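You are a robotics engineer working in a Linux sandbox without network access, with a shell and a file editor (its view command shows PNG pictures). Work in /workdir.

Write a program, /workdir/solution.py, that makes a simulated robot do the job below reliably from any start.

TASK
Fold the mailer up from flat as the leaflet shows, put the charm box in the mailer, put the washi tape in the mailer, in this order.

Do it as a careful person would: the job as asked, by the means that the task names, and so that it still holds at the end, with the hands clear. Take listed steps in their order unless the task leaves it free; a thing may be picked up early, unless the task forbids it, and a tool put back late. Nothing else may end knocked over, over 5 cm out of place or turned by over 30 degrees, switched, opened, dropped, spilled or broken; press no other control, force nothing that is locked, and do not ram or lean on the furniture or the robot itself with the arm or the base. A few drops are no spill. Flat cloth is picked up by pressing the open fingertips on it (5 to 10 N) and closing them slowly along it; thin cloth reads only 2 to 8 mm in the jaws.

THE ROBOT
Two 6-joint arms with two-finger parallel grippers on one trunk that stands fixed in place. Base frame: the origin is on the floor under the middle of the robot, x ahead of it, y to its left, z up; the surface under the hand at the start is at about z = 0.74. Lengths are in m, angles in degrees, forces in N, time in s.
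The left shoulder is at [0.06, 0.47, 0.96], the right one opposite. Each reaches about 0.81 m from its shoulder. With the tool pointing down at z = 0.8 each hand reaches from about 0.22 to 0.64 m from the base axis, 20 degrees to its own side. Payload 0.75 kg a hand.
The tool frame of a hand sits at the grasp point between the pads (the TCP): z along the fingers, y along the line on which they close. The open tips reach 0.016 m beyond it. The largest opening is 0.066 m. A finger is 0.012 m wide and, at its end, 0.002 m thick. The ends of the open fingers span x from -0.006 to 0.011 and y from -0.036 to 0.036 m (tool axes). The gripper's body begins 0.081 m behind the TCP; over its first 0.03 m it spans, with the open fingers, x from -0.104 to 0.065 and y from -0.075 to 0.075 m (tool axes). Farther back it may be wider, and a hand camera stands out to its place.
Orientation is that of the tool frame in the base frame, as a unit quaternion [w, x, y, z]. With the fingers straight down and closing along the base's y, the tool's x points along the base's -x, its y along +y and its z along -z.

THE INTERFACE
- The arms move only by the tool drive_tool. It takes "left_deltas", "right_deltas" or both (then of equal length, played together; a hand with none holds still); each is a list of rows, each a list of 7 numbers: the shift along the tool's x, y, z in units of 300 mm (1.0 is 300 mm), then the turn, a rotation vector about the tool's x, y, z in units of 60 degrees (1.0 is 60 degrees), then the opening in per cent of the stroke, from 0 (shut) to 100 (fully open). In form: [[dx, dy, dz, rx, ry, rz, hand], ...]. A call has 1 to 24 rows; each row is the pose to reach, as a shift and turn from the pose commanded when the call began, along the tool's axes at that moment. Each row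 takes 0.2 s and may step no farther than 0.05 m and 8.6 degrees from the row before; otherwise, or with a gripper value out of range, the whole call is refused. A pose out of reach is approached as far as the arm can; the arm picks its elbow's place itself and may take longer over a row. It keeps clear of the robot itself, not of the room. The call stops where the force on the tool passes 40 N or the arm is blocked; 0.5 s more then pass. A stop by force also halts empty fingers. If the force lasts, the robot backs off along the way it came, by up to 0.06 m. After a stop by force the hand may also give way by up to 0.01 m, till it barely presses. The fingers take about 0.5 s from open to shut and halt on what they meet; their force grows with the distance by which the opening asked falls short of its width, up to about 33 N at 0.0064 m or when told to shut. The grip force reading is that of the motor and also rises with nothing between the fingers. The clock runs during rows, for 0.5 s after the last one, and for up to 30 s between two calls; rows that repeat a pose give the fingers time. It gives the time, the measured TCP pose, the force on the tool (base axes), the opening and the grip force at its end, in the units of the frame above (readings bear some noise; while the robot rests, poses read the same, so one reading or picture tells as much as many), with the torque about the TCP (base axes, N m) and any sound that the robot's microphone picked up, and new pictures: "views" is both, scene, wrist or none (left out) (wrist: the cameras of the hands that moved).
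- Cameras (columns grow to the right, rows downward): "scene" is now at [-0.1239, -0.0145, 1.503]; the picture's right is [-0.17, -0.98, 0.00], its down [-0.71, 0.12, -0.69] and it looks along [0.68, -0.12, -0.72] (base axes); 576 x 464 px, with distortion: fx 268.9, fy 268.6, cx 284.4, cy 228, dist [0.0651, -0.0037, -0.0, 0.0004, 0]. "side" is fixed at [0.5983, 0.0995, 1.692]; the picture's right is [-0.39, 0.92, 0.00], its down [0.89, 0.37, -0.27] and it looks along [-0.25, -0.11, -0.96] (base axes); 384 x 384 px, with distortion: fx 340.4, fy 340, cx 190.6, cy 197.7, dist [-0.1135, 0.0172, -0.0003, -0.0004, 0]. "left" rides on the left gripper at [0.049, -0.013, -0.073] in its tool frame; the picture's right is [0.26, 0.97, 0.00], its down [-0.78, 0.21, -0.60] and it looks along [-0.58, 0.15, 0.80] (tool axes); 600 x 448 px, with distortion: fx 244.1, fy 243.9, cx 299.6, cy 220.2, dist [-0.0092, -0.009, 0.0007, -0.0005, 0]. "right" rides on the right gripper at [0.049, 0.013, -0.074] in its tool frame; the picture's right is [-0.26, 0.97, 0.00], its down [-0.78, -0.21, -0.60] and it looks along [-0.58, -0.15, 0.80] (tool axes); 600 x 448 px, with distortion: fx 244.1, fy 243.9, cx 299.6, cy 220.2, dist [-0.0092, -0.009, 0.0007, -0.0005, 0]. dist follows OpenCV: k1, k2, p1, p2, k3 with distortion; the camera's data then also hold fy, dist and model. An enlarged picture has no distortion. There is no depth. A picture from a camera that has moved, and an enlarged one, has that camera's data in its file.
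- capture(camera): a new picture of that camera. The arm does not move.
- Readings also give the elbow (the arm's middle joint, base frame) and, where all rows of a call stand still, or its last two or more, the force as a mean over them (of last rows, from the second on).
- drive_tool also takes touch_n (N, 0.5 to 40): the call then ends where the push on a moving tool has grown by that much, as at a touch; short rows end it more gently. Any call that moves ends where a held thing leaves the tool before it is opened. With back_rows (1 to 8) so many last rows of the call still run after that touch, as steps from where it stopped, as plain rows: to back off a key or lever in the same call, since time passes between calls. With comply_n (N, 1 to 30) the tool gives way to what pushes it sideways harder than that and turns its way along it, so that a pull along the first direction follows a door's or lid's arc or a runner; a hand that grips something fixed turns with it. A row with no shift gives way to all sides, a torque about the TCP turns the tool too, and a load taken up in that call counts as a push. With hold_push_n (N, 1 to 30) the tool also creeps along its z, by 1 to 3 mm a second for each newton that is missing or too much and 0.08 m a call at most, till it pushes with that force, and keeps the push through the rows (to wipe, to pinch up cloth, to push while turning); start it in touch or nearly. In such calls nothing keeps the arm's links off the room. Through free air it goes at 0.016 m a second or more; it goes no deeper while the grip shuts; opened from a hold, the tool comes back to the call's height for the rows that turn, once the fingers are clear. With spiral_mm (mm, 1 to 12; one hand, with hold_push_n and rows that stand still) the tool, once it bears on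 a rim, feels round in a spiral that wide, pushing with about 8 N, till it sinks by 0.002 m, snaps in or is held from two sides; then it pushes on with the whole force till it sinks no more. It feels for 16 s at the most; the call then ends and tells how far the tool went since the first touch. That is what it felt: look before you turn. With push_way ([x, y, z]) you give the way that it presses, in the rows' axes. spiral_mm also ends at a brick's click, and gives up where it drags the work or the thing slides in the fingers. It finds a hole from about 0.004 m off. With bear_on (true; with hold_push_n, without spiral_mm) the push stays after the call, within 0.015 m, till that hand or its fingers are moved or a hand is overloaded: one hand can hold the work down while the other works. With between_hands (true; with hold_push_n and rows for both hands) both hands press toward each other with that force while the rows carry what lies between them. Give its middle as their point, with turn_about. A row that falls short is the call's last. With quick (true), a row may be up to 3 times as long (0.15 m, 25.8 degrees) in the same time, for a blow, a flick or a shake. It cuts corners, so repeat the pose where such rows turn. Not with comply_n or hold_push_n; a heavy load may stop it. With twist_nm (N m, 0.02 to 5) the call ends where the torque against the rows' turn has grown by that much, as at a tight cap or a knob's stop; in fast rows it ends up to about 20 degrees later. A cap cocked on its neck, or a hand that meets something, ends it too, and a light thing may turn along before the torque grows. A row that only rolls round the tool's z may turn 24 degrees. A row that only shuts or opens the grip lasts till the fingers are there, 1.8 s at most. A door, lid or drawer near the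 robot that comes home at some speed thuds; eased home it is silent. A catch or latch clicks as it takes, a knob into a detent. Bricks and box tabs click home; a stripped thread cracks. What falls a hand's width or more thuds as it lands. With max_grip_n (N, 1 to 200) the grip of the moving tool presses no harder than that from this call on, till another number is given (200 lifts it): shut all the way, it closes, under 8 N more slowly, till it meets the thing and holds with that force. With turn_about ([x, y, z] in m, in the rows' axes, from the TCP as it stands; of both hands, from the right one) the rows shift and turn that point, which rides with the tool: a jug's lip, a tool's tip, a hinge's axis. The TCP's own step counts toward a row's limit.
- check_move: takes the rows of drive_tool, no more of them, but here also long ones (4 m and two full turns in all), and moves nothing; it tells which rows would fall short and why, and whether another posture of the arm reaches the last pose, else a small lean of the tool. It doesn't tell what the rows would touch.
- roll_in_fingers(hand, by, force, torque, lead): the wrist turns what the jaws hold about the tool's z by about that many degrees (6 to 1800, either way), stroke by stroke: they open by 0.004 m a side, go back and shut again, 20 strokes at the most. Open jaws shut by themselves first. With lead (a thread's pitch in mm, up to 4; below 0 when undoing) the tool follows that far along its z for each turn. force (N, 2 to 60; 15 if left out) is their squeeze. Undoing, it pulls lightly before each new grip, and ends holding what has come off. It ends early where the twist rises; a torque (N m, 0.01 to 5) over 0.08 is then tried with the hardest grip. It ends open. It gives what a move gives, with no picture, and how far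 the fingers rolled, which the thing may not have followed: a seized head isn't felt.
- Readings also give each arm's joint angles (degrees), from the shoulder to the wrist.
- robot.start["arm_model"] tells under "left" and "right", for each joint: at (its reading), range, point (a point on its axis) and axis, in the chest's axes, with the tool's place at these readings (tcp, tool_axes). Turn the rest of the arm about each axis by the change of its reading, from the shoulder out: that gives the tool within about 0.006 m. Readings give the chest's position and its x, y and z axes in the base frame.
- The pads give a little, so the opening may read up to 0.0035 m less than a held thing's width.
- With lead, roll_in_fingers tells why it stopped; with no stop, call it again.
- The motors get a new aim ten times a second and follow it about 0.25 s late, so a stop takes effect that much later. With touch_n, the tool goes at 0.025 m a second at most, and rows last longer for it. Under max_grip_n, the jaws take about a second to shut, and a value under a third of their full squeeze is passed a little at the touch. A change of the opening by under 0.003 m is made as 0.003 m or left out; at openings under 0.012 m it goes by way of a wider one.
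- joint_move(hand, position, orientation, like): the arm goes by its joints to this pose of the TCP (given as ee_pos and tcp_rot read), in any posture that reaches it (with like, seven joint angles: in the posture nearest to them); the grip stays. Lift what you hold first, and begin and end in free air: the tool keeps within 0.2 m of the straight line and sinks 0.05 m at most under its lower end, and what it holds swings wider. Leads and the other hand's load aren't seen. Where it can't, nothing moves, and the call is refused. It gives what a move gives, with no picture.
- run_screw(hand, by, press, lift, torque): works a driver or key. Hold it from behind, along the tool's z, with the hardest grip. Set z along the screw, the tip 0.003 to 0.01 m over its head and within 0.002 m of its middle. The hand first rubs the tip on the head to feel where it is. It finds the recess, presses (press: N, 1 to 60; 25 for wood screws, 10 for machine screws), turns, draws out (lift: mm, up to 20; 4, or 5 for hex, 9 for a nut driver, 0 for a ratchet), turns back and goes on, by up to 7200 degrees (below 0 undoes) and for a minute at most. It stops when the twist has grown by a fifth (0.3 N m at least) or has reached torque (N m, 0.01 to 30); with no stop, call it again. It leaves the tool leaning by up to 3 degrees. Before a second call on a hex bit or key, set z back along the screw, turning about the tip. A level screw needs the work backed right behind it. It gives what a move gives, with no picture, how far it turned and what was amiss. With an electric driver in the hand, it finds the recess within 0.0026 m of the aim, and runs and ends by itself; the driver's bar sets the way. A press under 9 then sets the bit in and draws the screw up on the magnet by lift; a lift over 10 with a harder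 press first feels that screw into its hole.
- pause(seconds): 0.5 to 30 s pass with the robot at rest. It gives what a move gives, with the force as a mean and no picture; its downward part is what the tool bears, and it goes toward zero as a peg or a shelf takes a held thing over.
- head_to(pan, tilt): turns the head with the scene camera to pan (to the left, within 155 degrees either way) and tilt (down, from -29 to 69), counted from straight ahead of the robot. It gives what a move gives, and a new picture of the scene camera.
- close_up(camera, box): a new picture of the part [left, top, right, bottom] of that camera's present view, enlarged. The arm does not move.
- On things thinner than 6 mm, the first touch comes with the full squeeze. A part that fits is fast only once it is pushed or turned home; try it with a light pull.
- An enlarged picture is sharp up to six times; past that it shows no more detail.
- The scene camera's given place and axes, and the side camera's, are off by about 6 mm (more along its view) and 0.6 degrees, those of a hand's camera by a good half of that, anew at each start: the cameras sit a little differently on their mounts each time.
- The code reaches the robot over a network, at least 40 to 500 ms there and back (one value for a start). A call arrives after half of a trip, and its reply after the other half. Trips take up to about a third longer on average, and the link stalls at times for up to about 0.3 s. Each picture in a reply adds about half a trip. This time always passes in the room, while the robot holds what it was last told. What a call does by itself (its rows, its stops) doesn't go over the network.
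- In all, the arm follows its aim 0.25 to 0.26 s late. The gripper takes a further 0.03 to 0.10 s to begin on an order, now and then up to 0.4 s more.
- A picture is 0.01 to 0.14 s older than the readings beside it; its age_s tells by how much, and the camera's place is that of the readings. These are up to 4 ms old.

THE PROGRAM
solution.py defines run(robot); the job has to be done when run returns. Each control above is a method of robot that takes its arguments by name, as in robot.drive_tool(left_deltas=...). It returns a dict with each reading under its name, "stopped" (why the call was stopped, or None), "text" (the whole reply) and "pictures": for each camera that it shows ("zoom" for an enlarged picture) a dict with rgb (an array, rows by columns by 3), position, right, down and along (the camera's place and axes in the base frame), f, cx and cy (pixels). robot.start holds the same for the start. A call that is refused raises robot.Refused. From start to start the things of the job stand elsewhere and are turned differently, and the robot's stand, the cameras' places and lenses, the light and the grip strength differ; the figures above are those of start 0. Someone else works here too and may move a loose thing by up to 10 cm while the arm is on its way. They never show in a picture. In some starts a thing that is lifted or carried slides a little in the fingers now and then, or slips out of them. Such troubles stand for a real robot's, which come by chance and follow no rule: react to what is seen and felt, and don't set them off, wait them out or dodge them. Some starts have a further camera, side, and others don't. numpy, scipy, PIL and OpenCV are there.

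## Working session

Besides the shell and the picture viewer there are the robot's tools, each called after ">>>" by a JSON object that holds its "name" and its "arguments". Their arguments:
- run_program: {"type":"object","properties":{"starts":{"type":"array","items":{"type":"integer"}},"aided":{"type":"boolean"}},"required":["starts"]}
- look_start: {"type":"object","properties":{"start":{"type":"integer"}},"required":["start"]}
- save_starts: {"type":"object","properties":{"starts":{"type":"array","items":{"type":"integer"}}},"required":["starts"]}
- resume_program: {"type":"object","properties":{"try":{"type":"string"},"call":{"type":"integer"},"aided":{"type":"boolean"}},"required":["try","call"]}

Start 0 reads:
t: 0.0
left_ee_pos: [0.3341, 0.1161, 1.0153]
left_tcp_rot: [-0.007, 0.003, 1.0, 0.009]
left_force: [0.3, -0.6, 1.1]
left_torque: [0.02, -0.01, 0.01]
left_finger_gap: 0.066
left_gripper_force: 0.0
left_joint angles: [52.2, 18.6, 0.0, 73.4, 0.0, 89.3, 51.9]
left_elbow: [0.153, 0.35, 1.225]
right_ee_pos: [0.383, -0.1645, 0.979]
right_tcp_rot: [-0.009, -0.002, 1.0, -0.008]
right_force: [0.0, -0.2, 0.0]
right_torque: [0.0, -0.02, 0.01]
right_finger_gap: 0.066
right_gripper_force: 0.0
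right_joint angles: [43.4, 18.8, 0.0, 80.1, 0.1, 82.5, 43.1]
right_elbow: [0.1711, -0.3652, 1.2251]
chest position: [-0.0001, 0.0002, 0.9602]
chest axes: [[1.0, -0.0004, 0.0], [0.0004, 1.0, 0.0], [0.0, 0.0, 1.0]]
head pan, tilt: [-9.9, 46.3]
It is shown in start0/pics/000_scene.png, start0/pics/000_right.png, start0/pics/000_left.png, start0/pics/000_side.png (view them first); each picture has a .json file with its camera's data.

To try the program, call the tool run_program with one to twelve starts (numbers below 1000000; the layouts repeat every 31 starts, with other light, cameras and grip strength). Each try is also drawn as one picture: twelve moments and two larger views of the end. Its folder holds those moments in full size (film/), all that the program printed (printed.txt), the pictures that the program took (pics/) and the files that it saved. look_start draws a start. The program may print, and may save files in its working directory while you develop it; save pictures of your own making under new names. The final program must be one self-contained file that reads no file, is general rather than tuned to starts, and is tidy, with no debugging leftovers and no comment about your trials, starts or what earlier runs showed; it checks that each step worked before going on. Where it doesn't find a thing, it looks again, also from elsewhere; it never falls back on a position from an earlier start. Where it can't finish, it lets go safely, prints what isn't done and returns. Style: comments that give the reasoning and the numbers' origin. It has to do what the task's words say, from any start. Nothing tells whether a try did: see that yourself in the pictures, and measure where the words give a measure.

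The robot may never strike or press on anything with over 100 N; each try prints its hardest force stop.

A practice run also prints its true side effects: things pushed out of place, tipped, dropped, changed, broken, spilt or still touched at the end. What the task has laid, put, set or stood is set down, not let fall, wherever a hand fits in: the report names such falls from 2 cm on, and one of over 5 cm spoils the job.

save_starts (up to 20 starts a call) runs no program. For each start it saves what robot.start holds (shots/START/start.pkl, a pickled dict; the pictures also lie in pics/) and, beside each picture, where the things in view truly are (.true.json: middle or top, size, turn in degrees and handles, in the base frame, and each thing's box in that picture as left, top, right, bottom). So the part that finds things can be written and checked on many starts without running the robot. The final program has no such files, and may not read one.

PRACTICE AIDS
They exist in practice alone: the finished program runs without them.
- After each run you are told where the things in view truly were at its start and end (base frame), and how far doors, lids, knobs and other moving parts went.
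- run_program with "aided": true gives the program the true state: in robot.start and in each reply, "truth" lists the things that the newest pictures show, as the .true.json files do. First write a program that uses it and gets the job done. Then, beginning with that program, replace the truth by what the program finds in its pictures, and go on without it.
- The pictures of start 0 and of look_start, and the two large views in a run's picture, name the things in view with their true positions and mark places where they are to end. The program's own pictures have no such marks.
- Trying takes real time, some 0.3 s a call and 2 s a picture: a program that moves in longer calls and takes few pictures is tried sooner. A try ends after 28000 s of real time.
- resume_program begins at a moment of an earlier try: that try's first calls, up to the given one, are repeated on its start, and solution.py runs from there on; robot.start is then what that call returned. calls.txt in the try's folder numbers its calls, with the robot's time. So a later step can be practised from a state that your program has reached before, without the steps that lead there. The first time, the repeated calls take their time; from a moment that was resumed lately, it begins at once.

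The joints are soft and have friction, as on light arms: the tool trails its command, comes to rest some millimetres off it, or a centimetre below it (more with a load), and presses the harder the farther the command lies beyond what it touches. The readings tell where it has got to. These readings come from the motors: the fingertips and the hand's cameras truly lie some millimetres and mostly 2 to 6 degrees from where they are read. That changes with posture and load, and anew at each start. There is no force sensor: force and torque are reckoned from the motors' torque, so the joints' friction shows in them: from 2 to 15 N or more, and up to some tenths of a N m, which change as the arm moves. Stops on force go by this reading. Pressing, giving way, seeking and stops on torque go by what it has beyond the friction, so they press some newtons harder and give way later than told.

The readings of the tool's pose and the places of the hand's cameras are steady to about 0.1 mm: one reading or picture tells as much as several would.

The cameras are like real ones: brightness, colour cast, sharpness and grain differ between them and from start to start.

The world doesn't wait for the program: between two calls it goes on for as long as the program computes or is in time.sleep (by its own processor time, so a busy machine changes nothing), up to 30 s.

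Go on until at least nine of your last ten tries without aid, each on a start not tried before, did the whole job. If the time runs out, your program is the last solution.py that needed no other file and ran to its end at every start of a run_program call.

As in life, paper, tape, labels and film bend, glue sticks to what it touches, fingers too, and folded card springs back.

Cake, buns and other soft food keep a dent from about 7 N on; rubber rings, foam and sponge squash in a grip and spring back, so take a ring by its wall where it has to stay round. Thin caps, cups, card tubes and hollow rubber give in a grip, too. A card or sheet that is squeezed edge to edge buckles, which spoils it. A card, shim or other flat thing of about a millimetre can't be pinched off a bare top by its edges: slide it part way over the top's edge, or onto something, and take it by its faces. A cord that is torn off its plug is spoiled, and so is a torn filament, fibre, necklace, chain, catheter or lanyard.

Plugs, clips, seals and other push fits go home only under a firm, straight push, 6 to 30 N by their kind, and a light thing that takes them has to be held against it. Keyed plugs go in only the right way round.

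```bash
cd /workdir; ls -laR . | head -50; cat start0/pics/*.json; nproc; free -g; python3 -c "import sys, numpy, scipy, cv2; print(sys.version, numpy.__version__, scipy.__version__, cv2.__version__)"
```

```text
.:
total 16
drwxr-xr-x  4 agent agent 4096 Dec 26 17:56 .
drwxr-xr-x 22 root  root  4096 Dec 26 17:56 ..
drwxr-xr-x  2 agent agent 4096 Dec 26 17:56 pics
drwxr-xr-x  3 agent agent 4096 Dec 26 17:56 start0

./pics:
total 8
drwxr-xr-x 2 agent agent 4096 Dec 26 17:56 .
drwxr-xr-x 4 agent agent 4096 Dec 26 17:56 ..

./start0:
total 12
drwxr-xr-x 3 agent agent 4096 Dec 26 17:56 .
drwxr-xr-x 4 agent agent 4096 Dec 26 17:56 ..
drwxr-xr-x 2 agent agent 4096 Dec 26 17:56 pics

./start0/pics:
total 1428
drwxr-xr-x 2 agent agent   4096 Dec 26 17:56 .
drwxr-xr-x 3 agent agent   4096 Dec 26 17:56 ..
-rw-r--r-- 1 agent agent    275 Jan  1  1970 000_left.json
-rw-r--r-- 1 agent agent 398263 Jan  1  1970 000_left.png
-rw-r--r-- 1 agent agent    278 Jan  1  1970 000_right.json
-rw-r--r-- 1 agent agent 405011 Jan  1  1970 000_right.png
-rw-r--r-- 1 agent agent    273 Jan  1  1970 000_scene.json
-rw-r--r-- 1 agent agent 383733 Jan  1  1970 000_scene.png
-rw-r--r-- 1 agent agent    277 Jan  1  1970 000_side.json
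-rw-r--r-- 1 agent agent 244062 Jan  1  1970 000_side.png
{"position": [0.284, 0.1028, 1.0885], "right": [-0.249, 0.9683, 0.0205], "down": [0.7858, 0.1896, 0.5886], "along": [0.5661, 0.1626, -0.8081], "f": 244.1, "cx": 299.6, "cy": 220.2, "fy": 243.9, "dist": [-0.0092, -0.009, 0.0007, -0.0005, 0], "model": "radial", "age_s": 0.106}{"position": [0.335, -0.1504, 1.0537], "right": [0.2535, 0.9671, -0.019], "down": [0.7867, -0.1947, 0.5858], "along": [0.5629, -0.1635, -0.8102], "f": 244.1, "cx": 299.6, "cy": 220.2, "fy": 243.9, "dist": [-0.0092, -0.009, 0.0007, -0.0005, 0], "model": "radial", "age_s": 0.101}{"position": [-0.1239, -0.0145, 1.503], "right": [-0.1724, -0.985, 0.0], "down": [-0.7122, 0.1247, -0.6908], "along": [0.6805, -0.1191, -0.723], "f": 268.9, "cx": 284.4, "cy": 228.0, "fy": 268.6, "dist": [0.0651, -0.0037, -0.0, 0.0004, 0], "model": "radial", "age_s": 0.12}{"position": [0.5983, 0.0995, 1.692], "right": [-0.3866, 0.9222, 0.0], "down": [0.8868, 0.3718, -0.2745], "along": [-0.2531, -0.1061, -0.9616], "f": 340.4, "cx": 190.6, "cy": 197.7, "fy": 340.0, "dist": [-0.1135, 0.0172, -0.0003, -0.0004, 0], "model": "radial", "age_s": 0.123}2
               total        used        free      shared  buff/cache   available
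Mem:               3           0           3           0           0           3
Swap:              0           0           0
3.13.15 (main, Aug  5 2026, 12:25:43) [GCC 15.3.0] 2.3.5 1.16.1 4.12.0
```

View /workdir/start0/pics/000_scene.png

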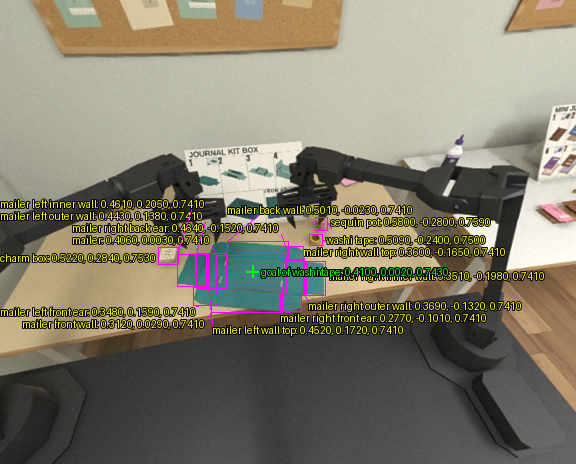

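View /workdir/start0/pics/000_right.png

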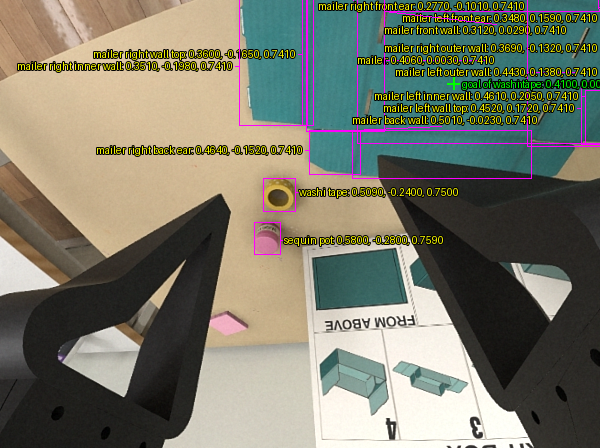

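View /workdir/start0/pics/000_left.png

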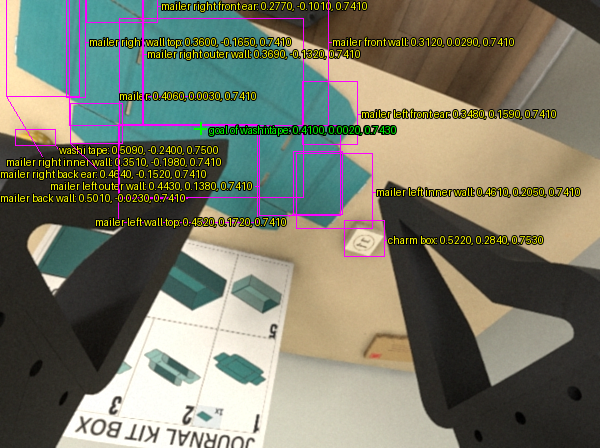

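View /workdir/start0/pics/000_side.png

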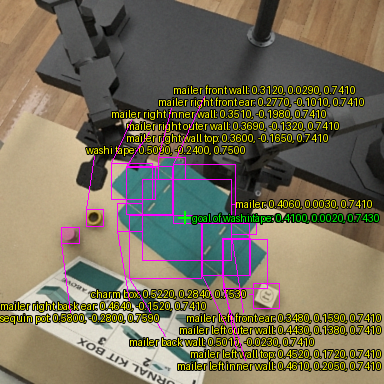

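>>> {"name": "save_starts", "arguments": {"starts": [0,1,2,3,4,5,6,7,8,9,10,11,12,13,14,15,16,17,18,19]}}

```text
shots/0: start.pkl, pics/000_scene.true.json, pics/000_right.true.json, pics/000_left.true.json, pics/000_side.true.json
shots/1: start.pkl, pics/000_scene.true.json, pics/000_right.true.json, pics/000_left.true.json, pics/000_side.true.json
shots/2: start.pkl, pics/000_scene.true.json, pics/000_right.true.json, pics/000_left.true.json, pics/000_side.true.json
shots/3: start.pkl, pics/000_scene.true.json, pics/000_right.true.json, pics/000_left.true.json, pics/000_side.true.json
shots/4: start.pkl, pics/000_scene.true.json, pics/000_right.true.json, pics/000_left.true.json, pics/000_side.true.json
shots/5: start.pkl, pics/000_scene.true.json, pics/000_right.true.json, pics/000_left.true.json, pics/000_side.true.json
shots/6: start.pkl, pics/000_scene.true.json, pics/000_right.true.json, pics/000_left.true.json, pics/000_side.true.json
shots/7: start.pkl, pics/000_scene.true.json, pics/000_right.true.json, pics/000_left.true.json, pics/000_side.true.json
shots/8: start.pkl, pics/000_scene.true.json, pics/000_right.true.json, pics/000_left.true.json, pics/000_side.true.json
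shots/9: start.pkl, pics/000_scene.true.json, pics/000_right.true.json, pics/000_left.true.json, pics/000_side.true.json
shots/10: start.pkl, pics/000_scene.true.json, pics/000_right.true.json, pics/000_left.true.json, pics/000_side.true.json
shots/11: start.pkl, pics/000_scene.true.json, pics/000_right.true.json, pics/000_left.true.json, pics/000_side.true.json
shots/12: start.pkl, pics/000_scene.true.json, pics/000_right.true.json, pics/000_left.true.json, pics/000_side.true.json
shots/13: start.pkl, pics/000_scene.true.json, pics/000_right.true.json, pics/000_left.true.json, pics/000_side.true.json
shots/14: start.pkl, pics/000_scene.true.json, pics/000_right.true.json, pics/000_left.true.json, pics/000_side.true.json
shots/15: start.pkl, pics/000_scene.true.json, pics/000_right.true.json, pics/000_left.true.json, pics/000_side.true.json
shots/16: start.pkl, pics/000_scene.true.json, pics/000_right.true.json, pics/000_left.true.json, pics/000_side.true.json
shots/17: start.pkl, pics/000_scene.true.json, pics/000_right.true.json, pics/000_left.true.json, pics/000_side.true.json
shots/18: start.pkl, pics/000_scene.true.json, pics/000_right.true.json, pics/000_left.true.json, pics/000_side.true.json
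shots/19: start.pkl, pics/000_scene.true.json, pics/000_right.true.json, pics/000_left.true.json, pics/000_side.true.json
```

```bash
cd /workdir; ls shots/0 shots/0/pics; cat shots/0/pics/000_scene.true.json; echo; python3 -c "
import pickle, numpy as np
s=pickle.load(open('shots/0/start.pkl','rb'))
for k,v in s.items():
    if k=='pictures':
        for c,p in v.items():
            print(c,{a:(b.shape if a=='rgb' else b) for a,b in p.items()})
    else: print(k,':',v)
"
```

```text
shots/0:
pics
start.pkl

shots/0/pics:
000_left.json
000_left.png
000_left.true.json
000_right.json
000_right.png
000_right.true.json
000_scene.json
000_scene.png
000_scene.true.json
000_side.json
000_side.png
000_side.true.json
{"time_s": 0.0, "things": [{"name": "mailer", "centre": [0.406, 0.003, 0.741], "size": [0.216, 0.133, 0.003], "yaw": -105.0, "tilt": 0, "foot_top_z": [0.74, 0.743], "box": [216, 255, 286, 293]}, {"name": "charm box", "centre": [0.522, 0.284, 0.753], "size": [0.05, 0.05, 0.026], "yaw": 86.0, "tilt": 0, "foot_top_z": [0.74, 0.766], "box": [158, 247, 178, 264]}, {"name": "mailer inside", "top": [0.41, 0.002, 0.743], "size": [0.172, 0.106], "yaw": -105.0}, {"name": "washi tape", "centre": [0.509, -0.24, 0.75], "size": [0.044, 0.044, 0.02], "yaw": 11.0, "tilt": 0, "foot_top_z": [0.74, 0.76], "box": [309, 234, 322, 245]}, {"name": "mailer right wall top", "centre": [0.36, -0.165, 0.741], "moves": "turns", "axis": [-0.96, 0.26, 0.0], "pivot": [0.361, -0.162, 0.741], "now": 0.0, "shut_open": [90.0, 0.0], "box": [303, 261, 306, 294]}, {"name": "mailer right outer wall", "centre": [0.369, -0.132, 0.741], "moves": "turns", "axis": [-0.96, 0.26, 0.0], "pivot": [0.378, -0.101, 0.741], "now": 0.0, "shut_open": [90.0, 0.0], "box": [283, 259, 304, 295]}, {"name": "mailer right inner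 wall", "centre": [0.351, -0.198, 0.741], "handles": [[0.345, -0.221, 0.741]], "moves": "turns", "axis": [-0.96, 0.26, 0.0], "pivot": [0.359, -0.169, 0.741], "now": 0.0, "shut_open": [90.0, 0.0], "box": [304, 261, 325, 295]}, {"name": "mailer right back ear", "centre": [0.464, -0.152, 0.741], "handles": [[0.454, -0.175, 0.741]], "moves": "turns", "axis": [-0.96, 0.26, 0.0], "pivot": [0.474, -0.124, 0.741], "now": 0.0, "shut_open": [90.0, 0.0], "box": [285, 246, 303, 260]}, {"name": "mailer right front ear", "centre": [0.277, -0.101, 0.741], "handles": [[0.275, -0.126, 0.741]], "moves": "turns", "axis": [-0.96, 0.26, 0.0], "pivot": [0.283, -0.072, 0.741], "now": 0.0, "shut_open": [90.0, 0.0], "box": [280, 293, 301, 311]}, {"name": "mailer left front ear", "centre": [0.348, 0.159, 0.741], "handles": [[0.359, 0.181, 0.741]], "moves": "turns", "axis": [0.96, -0.26, 0.0], "pivot": [0.339, 0.131, 0.741], "now": 0.0, "shut_open": [90.0, 0.0], "box": [193, 287, 217, 305]}, {"name": "mailer front wall", "centre": [0.312, 0.029, 0.741], "moves": "turns", "axis": [0.26, 0.96, 0.0], "pivot": [0.342, 0.021, 0.741], "now": 0.0, "shut_open": [90.0, 0.0], "box": [211, 287, 282, 312]}, {"name": "mailer left outer wall", "centre": [0.443, 0.138, 0.741], "moves": "turns", "axis": [0.96, -0.26, 0.0], "pivot": [0.435, 0.108, 0.741], "now": 0.0, "shut_open": [90.0, 0.0], "box": [196, 253, 226, 288]}, {"name": "mailer back wall", "centre": [0.501, -0.023, 0.741], "moves": "turns", "axis": [-0.26, -0.96, 0.0], "pivot": [0.47, -0.014, 0.741], "now": 0.0, "shut_open": [90.0, 0.0], "box": [227, 241, 288, 259]}, {"name": "mailer left wall top", "centre": [0.452, 0.172, 0.741], "moves": "turns", "axis": [0.96, -0.26, 0.0], "pivot": [0.451, 0.169, 0.741], "now": 0.0, "shut_open": [90.0, 0.0], "box":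 [195, 254, 208, 286]}, {"name": "sequin pot", "centre": [0.58, -0.28, 0.759], "size": [0.04, 0.04, 0.038], "yaw": -90.0, "tilt": 0, "foot_top_z": [0.74, 0.778], "box": [315, 217, 327, 230]}, {"name": "mailer left inner wall", "centre": [0.461, 0.205, 0.741], "handles": [[0.467, 0.227, 0.741]], "moves": "turns", "axis": [0.96, -0.26, 0.0], "pivot": [0.453, 0.175, 0.741], "now": 0.0, "shut_open": [90.0, 0.0], "box": [177, 254, 206, 286]}]}
stopped : None
text : t: 0.0
left_ee_pos: [0.3341, 0.1161, 1.0153]
left_tcp_rot: [-0.007, 0.003, 1.0, 0.009]
left_force: [0.3, -0.6, 1.1]
left_torque: [0.02, -0.01, 0.01]
left_finger_gap: 0.066
left_gripper_force: 0.0
left_joint angles: [52.2, 18.6, 0.0, 73.4, 0.0, 89.3, 51.9]
left_elbow: [0.153, 0.35, 1.225]
right_ee_pos: [0.383, -0.1645, 0.979]
right_tcp_rot: [-0.009, -0.002, 1.0, -0.008]
right_force: [0.0, -0.2, 0.0]
right_torque: [0.0, -0.02, 0.01]
right_finger_gap: 0.066
right_gripper_force: 0.0
right_joint angles: [43.4, 18.8, 0.0, 80.1, 0.1, 82.5, 43.1]
right_elbow: [0.1711, -0.3652, 1.2251]
chest position: [-0.0001, 0.0002, 0.9602]
chest axes: [[1.0, -0.0004, 0.0], [0.0004, 1.0, 0.0], [0.0, 0.0, 1.0]]
head pan, tilt: [-9.9, 46.3]
t : 0.0
left_ee_pos : [0.3341, 0.1161, 1.0153]
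left_tcp_rot : [-0.007, 0.003, 1.0, 0.009]
left_force : [0.3, -0.6, 1.1]
left_torque : [0.02, -0.01, 0.01]
left_finger_gap : 0.066
left_gripper_force : 0.0
left_joint angles : [52.2, 18.6, 0.0, 73.4, 0.0, 89.3, 51.9]
left_elbow : [0.153, 0.35, 1.225]
right_ee_pos : [0.383, -0.1645, 0.979]
right_tcp_rot : [-0.009, -0.002, 1.0, -0.008]
right_force : [0.0, -0.2, 0.0]
right_torque : [0.0, -0.02, 0.01]
right_finger_gap : 0.066
right_gripper_force : 0.0
right_joint angles : [43.4, 18.8, 0.0, 80.1, 0.1, 82.5, 43.1]
right_elbow : [0.1711, -0.3652, 1.2251]
chest position : [-0.0001, 0.0002, 0.9602]
chest axes : [[1.0, -0.0004, 0.0], [0.0004, 1.0, 0.0], [0.0, 0.0, 1.0]]
head pan, tilt : [-9.9, 46.3]
scene {'position': array([-0.1239, -0.0145,  1.503 ]), 'right': array([-0.1724, -0.985 ,  0.    ]), 'down': array([-0.7122,  0.1247, -0.6908]), 'along': array([ 0.6805, -0.1191, -0.723 ]), 'f': 268.9, 'cx': 284.4, 'cy': 228.0, 'fy': 268.6, 'dist': array([ 0.0651, -0.0037, -0.    ,  0.0004,  0.    ]), 'model': 'radial', 'age_s': 0.12, 'rgb': (464, 576, 3)}
right {'position': array([ 0.335 , -0.1504,  1.0537]), 'right': array([ 0.2535,  0.9671, -0.019 ]), 'down': array([ 0.7867, -0.1947,  0.5858]), 'along': array([ 0.5629, -0.1635, -0.8102]), 'f': 244.1, 'cx': 299.6, 'cy': 220.2, 'fy': 243.9, 'dist': array([-0.0092, -0.009 ,  0.0007, -0.0005,  0.    ]), 'model': 'radial', 'age_s': 0.101, 'rgb': (448, 600, 3)}
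left {'position': array([0.284 , 0.1028, 1.0885]), 'right': array([-0.249 ,  0.9683,  0.0205]), 'down': array([0.7858, 0.1896, 0.5886]), 'along': array([ 0.5661,  0.1626, -0.8081]), 'f': 244.1, 'cx': 299.6, 'cy': 220.2, 'fy': 243.9, 'dist': array([-0.0092, -0.009 ,  0.0007, -0.0005,  0.    ]), 'model': 'radial', 'age_s': 0.106, 'rgb': (448, 600, 3)}
side {'position': array([0.5983, 0.0995, 1.692 ]), 'right': array([-0.3866,  0.9222,  0.    ]), 'down': array([ 0.8868,  0.3718, -0.2745]), 'along': array([-0.2531, -0.1061, -0.9616]), 'f': 340.4, 'cx': 190.6, 'cy': 197.7, 'fy': 340.0, 'dist': array([-0.1135,  0.0172, -0.0003, -0.0004,  0.    ]), 'model': 'radial', 'age_s': 0.123, 'rgb': (384, 384, 3)}
arm_model : {'left': {'at': [52.2, 18.58, 0.0, 73.43, 0.04, 89.29, 51.87], 'range': [[-175.0, 175.0], [-104.0, 70.0], [0.0, 0.0], [2.0, 178.0], [-175.0, 175.0], [-105.0, 126.0], [-175.0, 175.0]], 'point': [[0.06, 0.47, -0.0481], [0.06, 0.47, 0.0], [0.06, 0.47, 0.0], [0.1532, 0.3499, 0.2654], [0.2757, 0.1919, 0.2584], [0.3369, 0.113, 0.2549], [0.3354, 0.1148, 0.1501]], 'axis': [[0.0, 0.0, -1.0], [0.7902, 0.6129, 0.0], [0.0, 0.0, 0.0], [0.7902, 0.6129, 0.0], [-0.6125, 0.7897, 0.0351], [0.7902, 0.6129, -0.0006], [0.0144, -0.0176, 0.9997]], 'slides': [False, False, False, False, False, False, False], 'tcp': [0.3341, 0.1165, 0.0552], 'tool_axes': [[-0.9999, 0.0049, 0.0137], [0.0052, 0.9998, 0.0175], [-0.0136, 0.0176, -0.9998]]}, 'right': {'at': [43.41, 18.76, 0.0, 80.1, 0.06, 82.46, 43.09], 'range': [[-175.0, 175.0], [-104.0, 70.0], [0.0, 0.0], [2.0, 178.0], [-175.0, 175.0], [-105.0, 126.0], [-175.0, 175.0]], 'point': [[0.06, -0.47, -0.048], [0.06, -0.47, 0.0], [0.06, -0.47, 0.0], [0.1711, -0.3649, 0.2649], [0.3146, -0.2291, 0.2341], [0.3864, -0.1612, 0.2187], [0.3846, -0.1628, 0.114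]], 'axis': [[0.0, 0.0, 1.0], [-0.6872, 0.7264, 0.0], [0.0, 0.0, 0.0], [-0.6872, 0.7264, 0.0], [0.7178, 0.679, -0.154], [-0.6871, 0.7266, 0.001], [-0.0174, -0.0151, -0.9997]], 'slides': [False, False, False, False, False, False, False], 'tcp': [0.383, -0.1642, 0.019], 'tool_axes': [[-0.9999, -0.0045, 0.0166], [-0.0048, 0.9999, -0.015], [-0.0166, -0.0151, -0.9997]]}}
```

```bash
cd /workdir; cat > show.py <<'E'
import json,glob,pickle,numpy as np,sys
for i in range(31):
    try: s=pickle.load(open(f'shots/{i}/start.pkl','rb'))
    except: continue
    T={}
    for f in glob.glob(f'shots/{i}/pics/*.true.json'):
        for t in json.load(open(f))['things']: T[t['name']]=t
    print(i,list(s['pictures']),s['left_ee_pos'],s['right_ee_pos'],s['head pan, tilt'],s['chest position'], s['chest axes'][0], np.round(s['arm_model']['left']['point'][1],3))
    for n,t in T.items():
        if 'wall' in n or 'ear' in n.split(): continue
        print('    ',n,t.get('centre',t.get('top')),t.get('size'),t.get('yaw'))
    try:
        c=np.array(T['mailer']['centre']); 
        print('      ',{n[7:]:(round(float(np.linalg.norm(np.array(t['centre'])-np.array(t['pivot']))*2),3)) for n,t in T.items() if 'pivot' in t and 'left' not in n})
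    except Exception as e: print(e)
E
python3 show.py
python3 -c "
from PIL import Image
W=Image.new('RGB',(576*4,464*3))
for i in range(12):
    W.paste(Image.open(f'shots/{i}/pics/000_scene.png'),((i%4)*576,(i//4)*464))
W.save('pics/m1.png')
"
```

```text
0 ['scene', 'right', 'left', 'side'] [0.3341, 0.1161, 1.0153] [0.383, -0.1645, 0.979] [-9.9, 46.3] [-0.0001, 0.0002, 0.9602] [1.0, -0.0004, 0.0] [0.06 0.47 0.  ]
     mailer [0.406, 0.003, 0.741] [0.216, 0.133, 0.003] -105.0
     charm box [0.522, 0.284, 0.753] [0.05, 0.05, 0.026] 86.0
     mailer inside [0.41, 0.002, 0.743] [0.172, 0.106] -105.0
     washi tape [0.509, -0.24, 0.75] [0.044, 0.044, 0.02] 11.0
     sequin pot [0.58, -0.28, 0.759] [0.04, 0.04, 0.038] -90.0
       {'right wall top': 0.006, 'right outer wall': 0.065, 'right inner wall': 0.06, 'right back ear': 0.059, 'right front ear': 0.059, 'front wall': 0.062, 'back wall': 0.065}
1 ['scene', 'right', 'left', 'side'] [0.4291, 0.2624, 0.9897] [0.3437, -0.0753, 0.9873] [10.6, 68.3] [0.0001, 0.0001, 0.96] [1.0, -0.0004, 0.0] [0.06 0.47 0.  ]
     mailer [0.393, 0.08, 0.741] [0.216, 0.133, 0.003] -123.0
     charm box [0.369, 0.342, 0.753] [0.05, 0.05, 0.026] 58.0
     mailer inside [0.396, 0.078, 0.743] [0.172, 0.106] -123.0
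     washi tape [0.318, -0.252, 0.75] [0.044, 0.044, 0.02] 15.0
       {'right wall top': 0.007, 'right back ear': 0.06, 'right outer wall': 0.062, 'right inner wall': 0.062, 'right front ear': 0.06, 'back wall': 0.062, 'front wall': 0.065}
2 ['scene', 'right', 'left', 'side'] [0.3285, 0.7127, 0.9938] [0.3124, -0.1661, 1.0693] [-3.4, 55.4] [0.0001, 0.0001, 0.96] [1.0, -0.0004, 0.0] [0.06 0.47 0.  ]
     mailer [0.482, -0.019, 0.741] [0.216, 0.133, 0.003] -91.0
     charm box [0.616, 0.357, 0.753] [0.05, 0.05, 0.026] 58.0
     mailer inside [0.486, -0.019, 0.743] [0.172, 0.106] -91.0
     washi tape [0.471, -0.331, 0.75] [0.044, 0.044, 0.02] 118.0
     sequin pot [0.58, -0.33, 0.759] [0.04, 0.04, 0.038] -90.0
       {'right front ear': 0.06, 'right outer wall': 0.064, 'right wall top': 0.006, 'front wall': 0.064, 'right inner wall': 0.062, 'right back ear': 0.06, 'back wall': 0.064}
3 ['scene', 'right', 'left', 'side'] [0.334, 0.1159, 1.0187] [0.361, -0.2102, 0.9697] [-5.3, 44.9] [-0.0, -0.0002, 0.9602] [1.0, -0.0004, 0.0] [0.06 0.47 0.  ]
     mailer [0.448, -0.043, 0.741] [0.216, 0.133, 0.003] -94.0
     charm box [0.389, 0.324, 0.753] [0.05, 0.05, 0.026] 138.0
     mailer inside [0.452, -0.044, 0.743] [0.172, 0.106] -94.0
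     washi tape [0.384, -0.335, 0.75] [0.044, 0.044, 0.02] -81.0
     sequin pot [0.53, -0.33, 0.759] [0.04, 0.04, 0.038] -90.0
       {'right front ear': 0.06, 'right wall top': 0.008, 'right outer wall': 0.064, 'right inner wall': 0.062, 'front wall': 0.062, 'right back ear': 0.061, 'back wall': 0.062}
4 ['scene', 'right', 'left', 'side'] [0.2655, 0.1169, 1.0723] [0.3143, -0.1605, 1.0352] [-2.7, 60.1] [0.0, 0.0, 0.9602] [1.0, -0.0004, 0.0] [0.06 0.47 0.  ]
     mailer [0.459, -0.025, 0.741] [0.216, 0.133, 0.003] -95.0
     charm box [0.36, 0.286, 0.753] [0.05, 0.05, 0.026] 15.0
     mailer inside [0.463, -0.025, 0.743] [0.172, 0.106] -95.0
     washi tape [0.398, -0.37, 0.75] [0.044, 0.044, 0.02] -54.0
     sequin pot [0.53, -0.38, 0.759] [0.04, 0.04, 0.038] -90.0
       {'right front ear': 0.06, 'right outer wall': 0.062, 'right wall top': 0.008, 'right inner wall': 0.062, 'front wall': 0.062, 'right back ear': 0.059, 'back wall': 0.062}
5 ['scene', 'right', 'left', 'side'] [0.3869, 0.2167, 1.007] [0.3183, -0.1538, 1.0647] [-10.9, 59.6] [0.0001, -0.0, 0.9601] [1.0, -0.0004, 0.0] [0.06 0.47 0.  ]
     mailer [0.423, 0.023, 0.741] [0.216, 0.133, 0.003] -113.0
     charm box [0.454, 0.321, 0.753] [0.05, 0.05, 0.026] -153.0
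     mailer inside [0.427, 0.022, 0.743] [0.172, 0.106] -113.0
     washi tape [0.354, -0.337, 0.75] [0.044, 0.044, 0.02] -90.0
       {'front wall': 0.063, 'right inner wall': 0.064, 'right wall top': 0.006, 'right outer wall': 0.063, 'right front ear': 0.059, 'right back ear': 0.06, 'back wall': 0.063}
6 ['scene', 'right', 'left', 'side'] [0.3851, 0.1605, 0.9804] [0.3205, -0.149, 1.0599] [-2.5, 62.8] [-0.0002, 0.0001, 0.9599] [1.0, -0.0004, 0.0] [0.06 0.47 0.  ]
     mailer [0.413, 0.034, 0.741] [0.216, 0.133, 0.003] -118.0
     charm box [0.317, 0.338, 0.753] [0.05, 0.05, 0.026] 29.0
     mailer inside [0.416, 0.032, 0.743] [0.172, 0.106] -118.0
     washi tape [0.318, -0.324, 0.75] [0.044, 0.044, 0.02] 140.0
       {'front wall': 0.064, 'back wall': 0.064, 'right inner wall': 0.061, 'right wall top': 0.007, 'right outer wall': 0.064, 'right front ear': 0.059, 'right back ear': 0.061}
7 ['scene', 'right', 'left', 'side'] [0.3836, 0.1633, 0.981] [0.3291, -0.127, 1.0259] [6.3, 43.8] [-0.0, -0.0, 0.9601] [1.0, -0.0004, 0.0] [0.06 0.47 0.  ]
     mailer [0.391, 0.027, 0.741] [0.216, 0.133, 0.003] -96.0
     charm box [0.479, 0.331, 0.753] [0.05, 0.05, 0.026] -153.0
     mailer inside [0.394, 0.026, 0.743] [0.172, 0.106] -96.0
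     washi tape [0.432, -0.339, 0.75] [0.044, 0.044, 0.02] -108.0
       {'right wall top': 0.006, 'right outer wall': 0.064, 'front wall': 0.062, 'right inner wall': 0.061, 'right front ear': 0.06, 'back wall': 0.062, 'right back ear': 0.061}
8 ['scene', 'right', 'left', 'side'] [0.3128, 0.1649, 1.0517] [0.329, -0.1271, 1.012] [7.2, 51.3] [-0.0001, 0.0001, 0.96] [1.0, -0.0004, 0.0] [0.06 0.47 0.  ]
     mailer [0.42, 0.023, 0.741] [0.216, 0.133, 0.003] -121.0
     charm box [0.496, 0.397, 0.753] [0.05, 0.05, 0.026] 73.0
     mailer inside [0.424, 0.021, 0.743] [0.172, 0.106] -121.0
     washi tape [0.586, -0.406, 0.75] [0.044, 0.044, 0.02] -17.0
     sequin pot [0.53, -0.33, 0.759] [0.04, 0.04, 0.038] -90.0
       {'right wall top': 0.007, 'right inner wall': 0.063, 'right outer wall': 0.064, 'right front ear': 0.061, 'right back ear': 0.059, 'front wall': 0.063, 'back wall': 0.063}
9 ['scene', 'right', 'left', 'side'] [0.3632, 0.2075, 1.0004] [0.3931, -0.1373, 0.9659] [-6.3, 46.3] [-0.0001, 0.0001, 0.96] [1.0, -0.0004, 0.0] [0.06 0.47 0.  ]
     mailer [0.437, 0.065, 0.741] [0.216, 0.133, 0.003] 100.0
     charm box [0.306, 0.335, 0.753] [0.05, 0.05, 0.026] -137.0
     mailer inside [0.433, 0.064, 0.743] [0.172, 0.106] 100.0
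     washi tape [0.309, -0.369, 0.75] [0.044, 0.044, 0.02] 48.0
     sequin pot [0.53, -0.28, 0.759] [0.04, 0.04, 0.038] -90.0
       {'right back ear': 0.058, 'right outer wall': 0.065, 'right wall top': 0.008, 'right inner wall': 0.063, 'back wall': 0.063, 'right front ear': 0.06}
10 ['scene', 'right', 'left', 'side'] [0.3412, 0.0902, 1.0407] [0.4345, -0.2409, 0.9762] [-9.6, 58.4] [-0.0001, -0.0, 0.9602] [1.0, -0.0004, 0.0] [0.06 0.47 0.  ]
     mailer [0.45, -0.025, 0.741] [0.216, 0.133, 0.003] 114.0
     charm box [0.397, 0.365, 0.753] [0.05, 0.05, 0.026] 79.0
     mailer inside [0.447, -0.027, 0.743] [0.172, 0.106] 114.0
     washi tape [0.443, -0.398, 0.75] [0.044, 0.044, 0.02] -177.0
     sequin pot [0.48, -0.33, 0.759] [0.04, 0.04, 0.038] -90.0
       {'right back ear': 0.059, 'right outer wall': 0.062, 'back wall': 0.064, 'right wall top': 0.007, 'right inner wall': 0.062, 'right front ear': 0.061}
11 ['scene', 'right', 'left', 'side'] [0.2643, 0.12, 1.0695] [0.3409, -0.0881, 1.0144] [9.7, 59.7] [-0.0002, -0.0001, 0.9601] [1.0, -0.0004, 0.0] [0.06 0.47 0.  ]
     mailer [0.458, 0.046, 0.741] [0.216, 0.133, 0.003] -88.0
     charm box [0.49, 0.357, 0.753] [0.05, 0.05, 0.026] 105.0
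     mailer inside [0.462, 0.047, 0.743] [0.172, 0.106] -88.0
     washi tape [0.357, -0.288, 0.75] [0.044, 0.044, 0.02] 28.0
     sequin pot [0.58, -0.33, 0.759] [0.04, 0.04, 0.038] -90.0
       {'right front ear': 0.06, 'right outer wall': 0.062, 'right wall top': 0.006, 'front wall': 0.062, 'right inner wall': 0.062, 'right back ear': 0.06, 'back wall': 0.064}
12 ['scene', 'right', 'left', 'side'] [0.3996, 0.2102, 0.9865] [0.3156, -0.1598, 1.0306] [-9.8, 59.7] [-0.0, -0.0002, 0.96] [1.0, 0.0, 0.0] [0.06 0.47 0.  ]
     mailer [0.502, -0.005, 0.741] [0.216, 0.133, 0.003] -87.0
     charm box [0.454, 0.301, 0.753] [0.05, 0.05, 0.026] 13.0
     mailer inside [0.506, -0.005, 0.743] [0.172, 0.106] -87.0
     washi tape [0.364, -0.311, 0.75] [0.044, 0.044, 0.02] 78.0
     leaflet [0.744, 0.072, 0.873] [0.42, 0.193, 0.265] -83.0
       {'right front ear': 0.061, 'front wall': 0.064, 'right outer wall': 0.064, 'right wall top': 0.008, 'right inner wall': 0.062, 'back wall': 0.062}
13 ['scene', 'right', 'left', 'side'] [0.3362, 0.1097, 1.0001] [0.3325, -0.1187, 1.0047] [-6.5, 58.9] [-0.0002, 0.0001, 0.9598] [1.0, -0.0004, 0.0] [0.06 0.47 0.  ]
     mailer [0.424, -0.043, 0.741] [0.216, 0.133, 0.003] 68.0
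     charm box [0.568, 0.291, 0.753] [0.05, 0.05, 0.026] -97.0
     mailer inside [0.42, -0.042, 0.743] [0.172, 0.106] 68.0
     washi tape [0.574, -0.233, 0.75] [0.044, 0.044, 0.02] -2.0
       {'right back ear': 0.06, 'back wall': 0.065, 'right outer wall': 0.063, 'right wall top': 0.006, 'right inner wall': 0.062, 'front wall': 0.063, 'right front ear': 0.061}
14 ['scene', 'right', 'left', 'side'] [0.3502, 0.0448, 0.9913] [0.4431, -0.2999, 1.0236] [-4.7, 46.7] [0.0001, 0.0001, 0.96] [1.0, -0.0004, 0.0] [0.06 0.47 0.  ]
     mailer [0.472, -0.123, 0.741] [0.216, 0.133, 0.003] -85.0
     charm box [0.513, 0.286, 0.753] [0.05, 0.05, 0.026] 176.0
     mailer inside [0.476, -0.122, 0.743] [0.172, 0.106] -85.0
     washi tape [0.453, -0.456, 0.75] [0.044, 0.044, 0.02] -133.0
     sequin pot [0.58, -0.48, 0.759] [0.04, 0.04, 0.038] -90.0
       {'right wall top': 0.008, 'right inner wall': 0.062, 'right outer wall': 0.062, 'right front ear': 0.061, 'front wall': 0.062, 'right back ear': 0.06}
15 ['scene', 'right', 'left', 'side'] [0.3271, 0.135, 1.056] [0.327, -0.1319, 0.9891] [3.4, 61.4] [-0.0, 0.0001, 0.9599] [1.0, 0.0, 0.0] [0.06 0.47 0.  ]
     mailer [0.397, -0.009, 0.741] [0.216, 0.133, 0.003] -119.0
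     charm box [0.522, 0.401, 0.753] [0.05, 0.05, 0.026] -15.0
     mailer inside [0.401, -0.011, 0.743] [0.172, 0.106] -119.0
     washi tape [0.49, -0.261, 0.75] [0.044, 0.044, 0.02] -30.0
     sequin pot [0.48, -0.33, 0.759] [0.04, 0.04, 0.038] -90.0
       {'right outer wall': 0.064, 'right wall top': 0.007, 'right inner wall': 0.064, 'right back ear': 0.061, 'right front ear': 0.059, 'back wall': 0.062, 'front wall': 0.064}
16 ['scene', 'right', 'left', 'side'] [0.3243, 0.1411, 1.0406] [0.392, -0.1408, 0.9707] [4.8, 41.3] [-0.0002, -0.0001, 0.9599] [1.0, -0.0004, 0.0] [0.06 0.47 0.  ]
     mailer [0.435, 0.02, 0.741] [0.216, 0.133, 0.003] -98.0
     charm box [0.473, 0.343, 0.753] [0.05, 0.05, 0.026] -111.0
     mailer inside [0.439, 0.019, 0.743] [0.172, 0.106] -98.0
     washi tape [0.467, -0.343, 0.75] [0.044, 0.044, 0.02] 113.0
     sequin pot [0.58, -0.33, 0.759] [0.04, 0.04, 0.038] -90.0
       {'right wall top': 0.006, 'right outer wall': 0.064, 'right inner wall': 0.063, 'right front ear': 0.06, 'right back ear': 0.061, 'front wall': 0.063, 'back wall': 0.063}
17 ['scene', 'right', 'left', 'side'] [0.4046, 0.2374, 0.9829] [0.3383, -0.0969, 1.002] [-2.5, 47.9] [0.0002, 0.0001, 0.9599] [1.0, -0.0004, 0.0] [0.06 0.47 0.  ]
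     mailer [0.413, -0.034, 0.741] [0.216, 0.133, 0.003] 123.0
     charm box [0.519, 0.447, 0.753] [0.05, 0.05, 0.026] 13.0
     mailer inside [0.409, -0.037, 0.743] [0.172, 0.106] 123.0
     washi tape [0.303, -0.252, 0.75] [0.044, 0.044, 0.02] -127.0
       {'back wall': 0.064, 'right front ear': 0.06, 'right inner wall': 0.063, 'right wall top': 0.007, 'right outer wall': 0.062, 'right back ear': 0.061, 'front wall': 0.062}
18 ['scene', 'right', 'left', 'side'] [0.2783, 0.0809, 1.047] [0.4141, -0.257, 0.9697] [5.0, 64.0] [0.0001, 0.0001, 0.96] [1.0, 0.0, 0.0] [0.06 0.47 0.  ]
     mailer [0.438, -0.069, 0.741] [0.216, 0.133, 0.003] -99.0
     charm box [0.339, 0.344, 0.753] [0.05, 0.05, 0.026] 156.0
     mailer inside [0.441, -0.069, 0.743] [0.172, 0.106] -99.0
     washi tape [0.288, -0.312, 0.75] [0.044, 0.044, 0.02] -137.0
     sequin pot [0.53, -0.38, 0.759] [0.04, 0.04, 0.038] -90.0
       {'right wall top': 0.008, 'right inner wall': 0.061, 'right outer wall': 0.063, 'right back ear': 0.06, 'right front ear': 0.06, 'back wall': 0.063, 'front wall': 0.063}
19 ['scene', 'right', 'left', 'side'] [0.3766, 0.1795, 0.9805] [0.3363, -0.1054, 1.039] [-10.9, 47.8] [0.0001, 0.0, 0.9602] [1.0, -0.0004, 0.0] [0.06 0.47 0.  ]
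     mailer [0.494, 0.045, 0.741] [0.216, 0.133, 0.003] -109.0
     charm box [0.569, 0.351, 0.753] [0.05, 0.05, 0.026] -127.0
     mailer inside [0.498, 0.043, 0.743] [0.172, 0.106] -109.0
     washi tape [0.508, -0.32, 0.75] [0.044, 0.044, 0.02] 159.0
       {'front wall': 0.063, 'right front ear': 0.06, 'right wall top': 0.006, 'right inner wall': 0.063, 'right outer wall': 0.063, 'back wall': 0.063, 'right back ear': 0.061}
```

View /workdir/pics/m1.png

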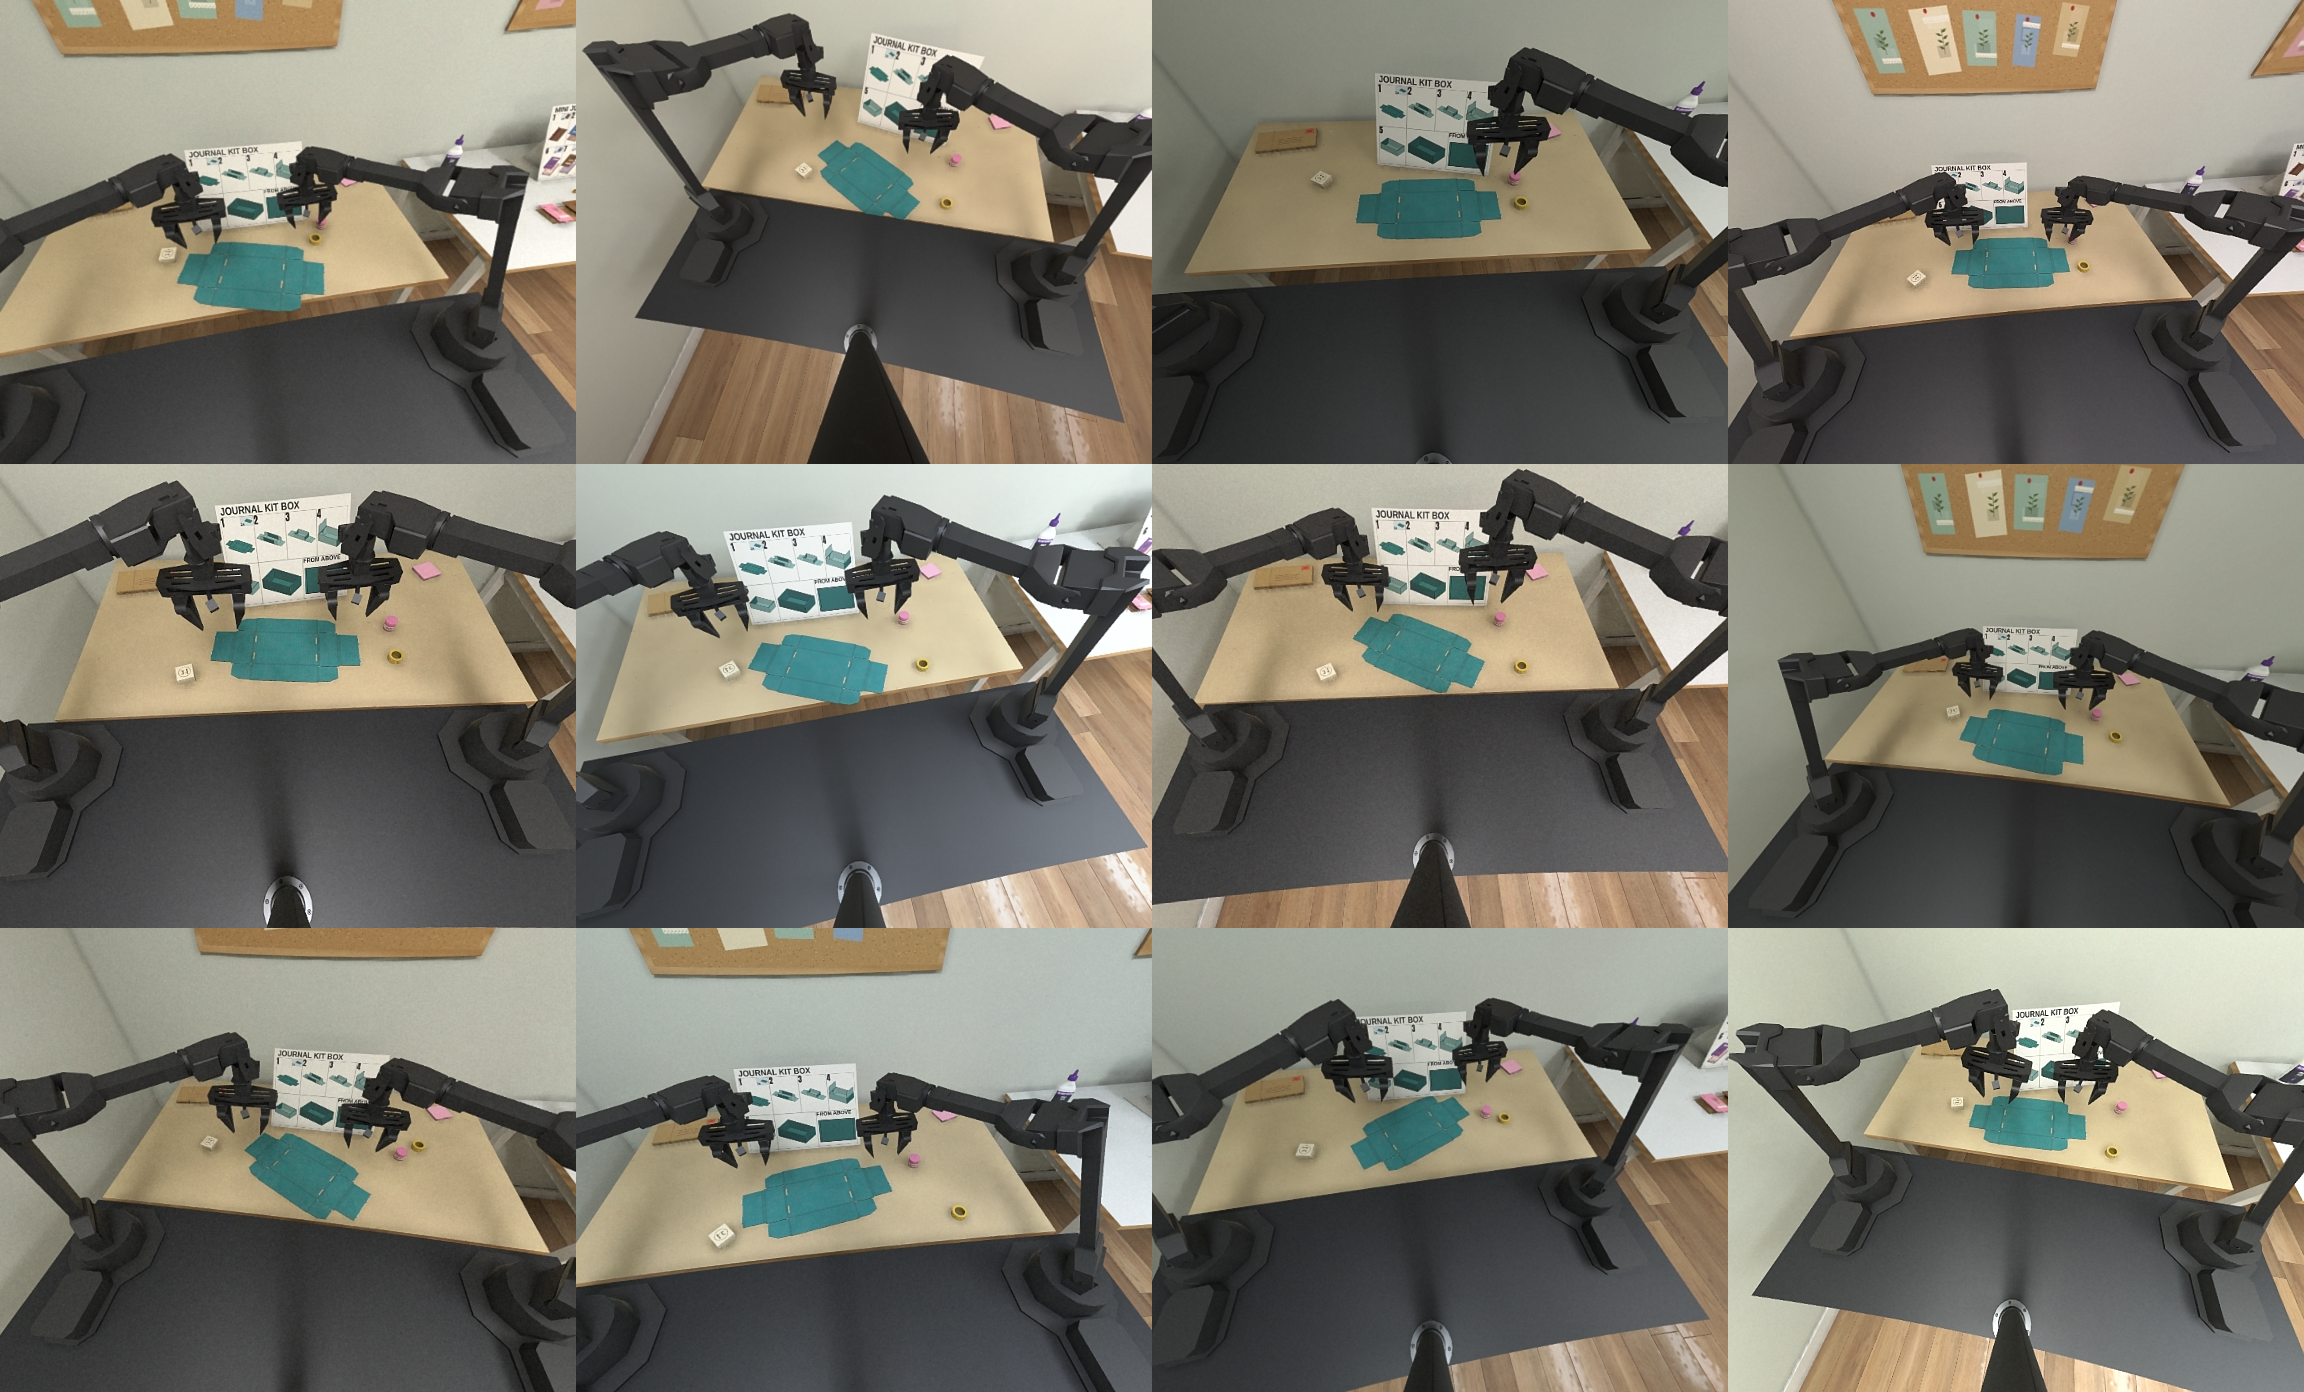

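```bash
cd /workdir; cat > solution.py <<'E'
import numpy as np, time
from PIL import Image
def run(robot):
    r=robot.joint_move(hand='right',position=[0.33,-0.55,1.0],orientation=[0,0,1,0])
    print(r['text'])
    r=robot.head_to(pan=0,tilt=45)
    Image.fromarray(r['pictures']['scene']['rgb']).save('a0.png')
    for i,b in enumerate([[195,130,360,280],[200,140,290,210],[270,140,360,210],[200,195,290,270],[270,195,360,270],[180,240,380,350],[180,240,280,340],[270,240,370,340]]):
        r=robot.close_up(camera='scene',box=b)
        p=r['pictures']['zoom']
        print({k:(v.shape if k=='rgb' else v) for k,v in p.items()}, r['text'])
        Image.fromarray(p['rgb']).save(f'z{i}.png')
    r=robot.close_up(camera='side',box=[60,100,320,360])
    print(r.keys())
E
```

```text
(no output)
```

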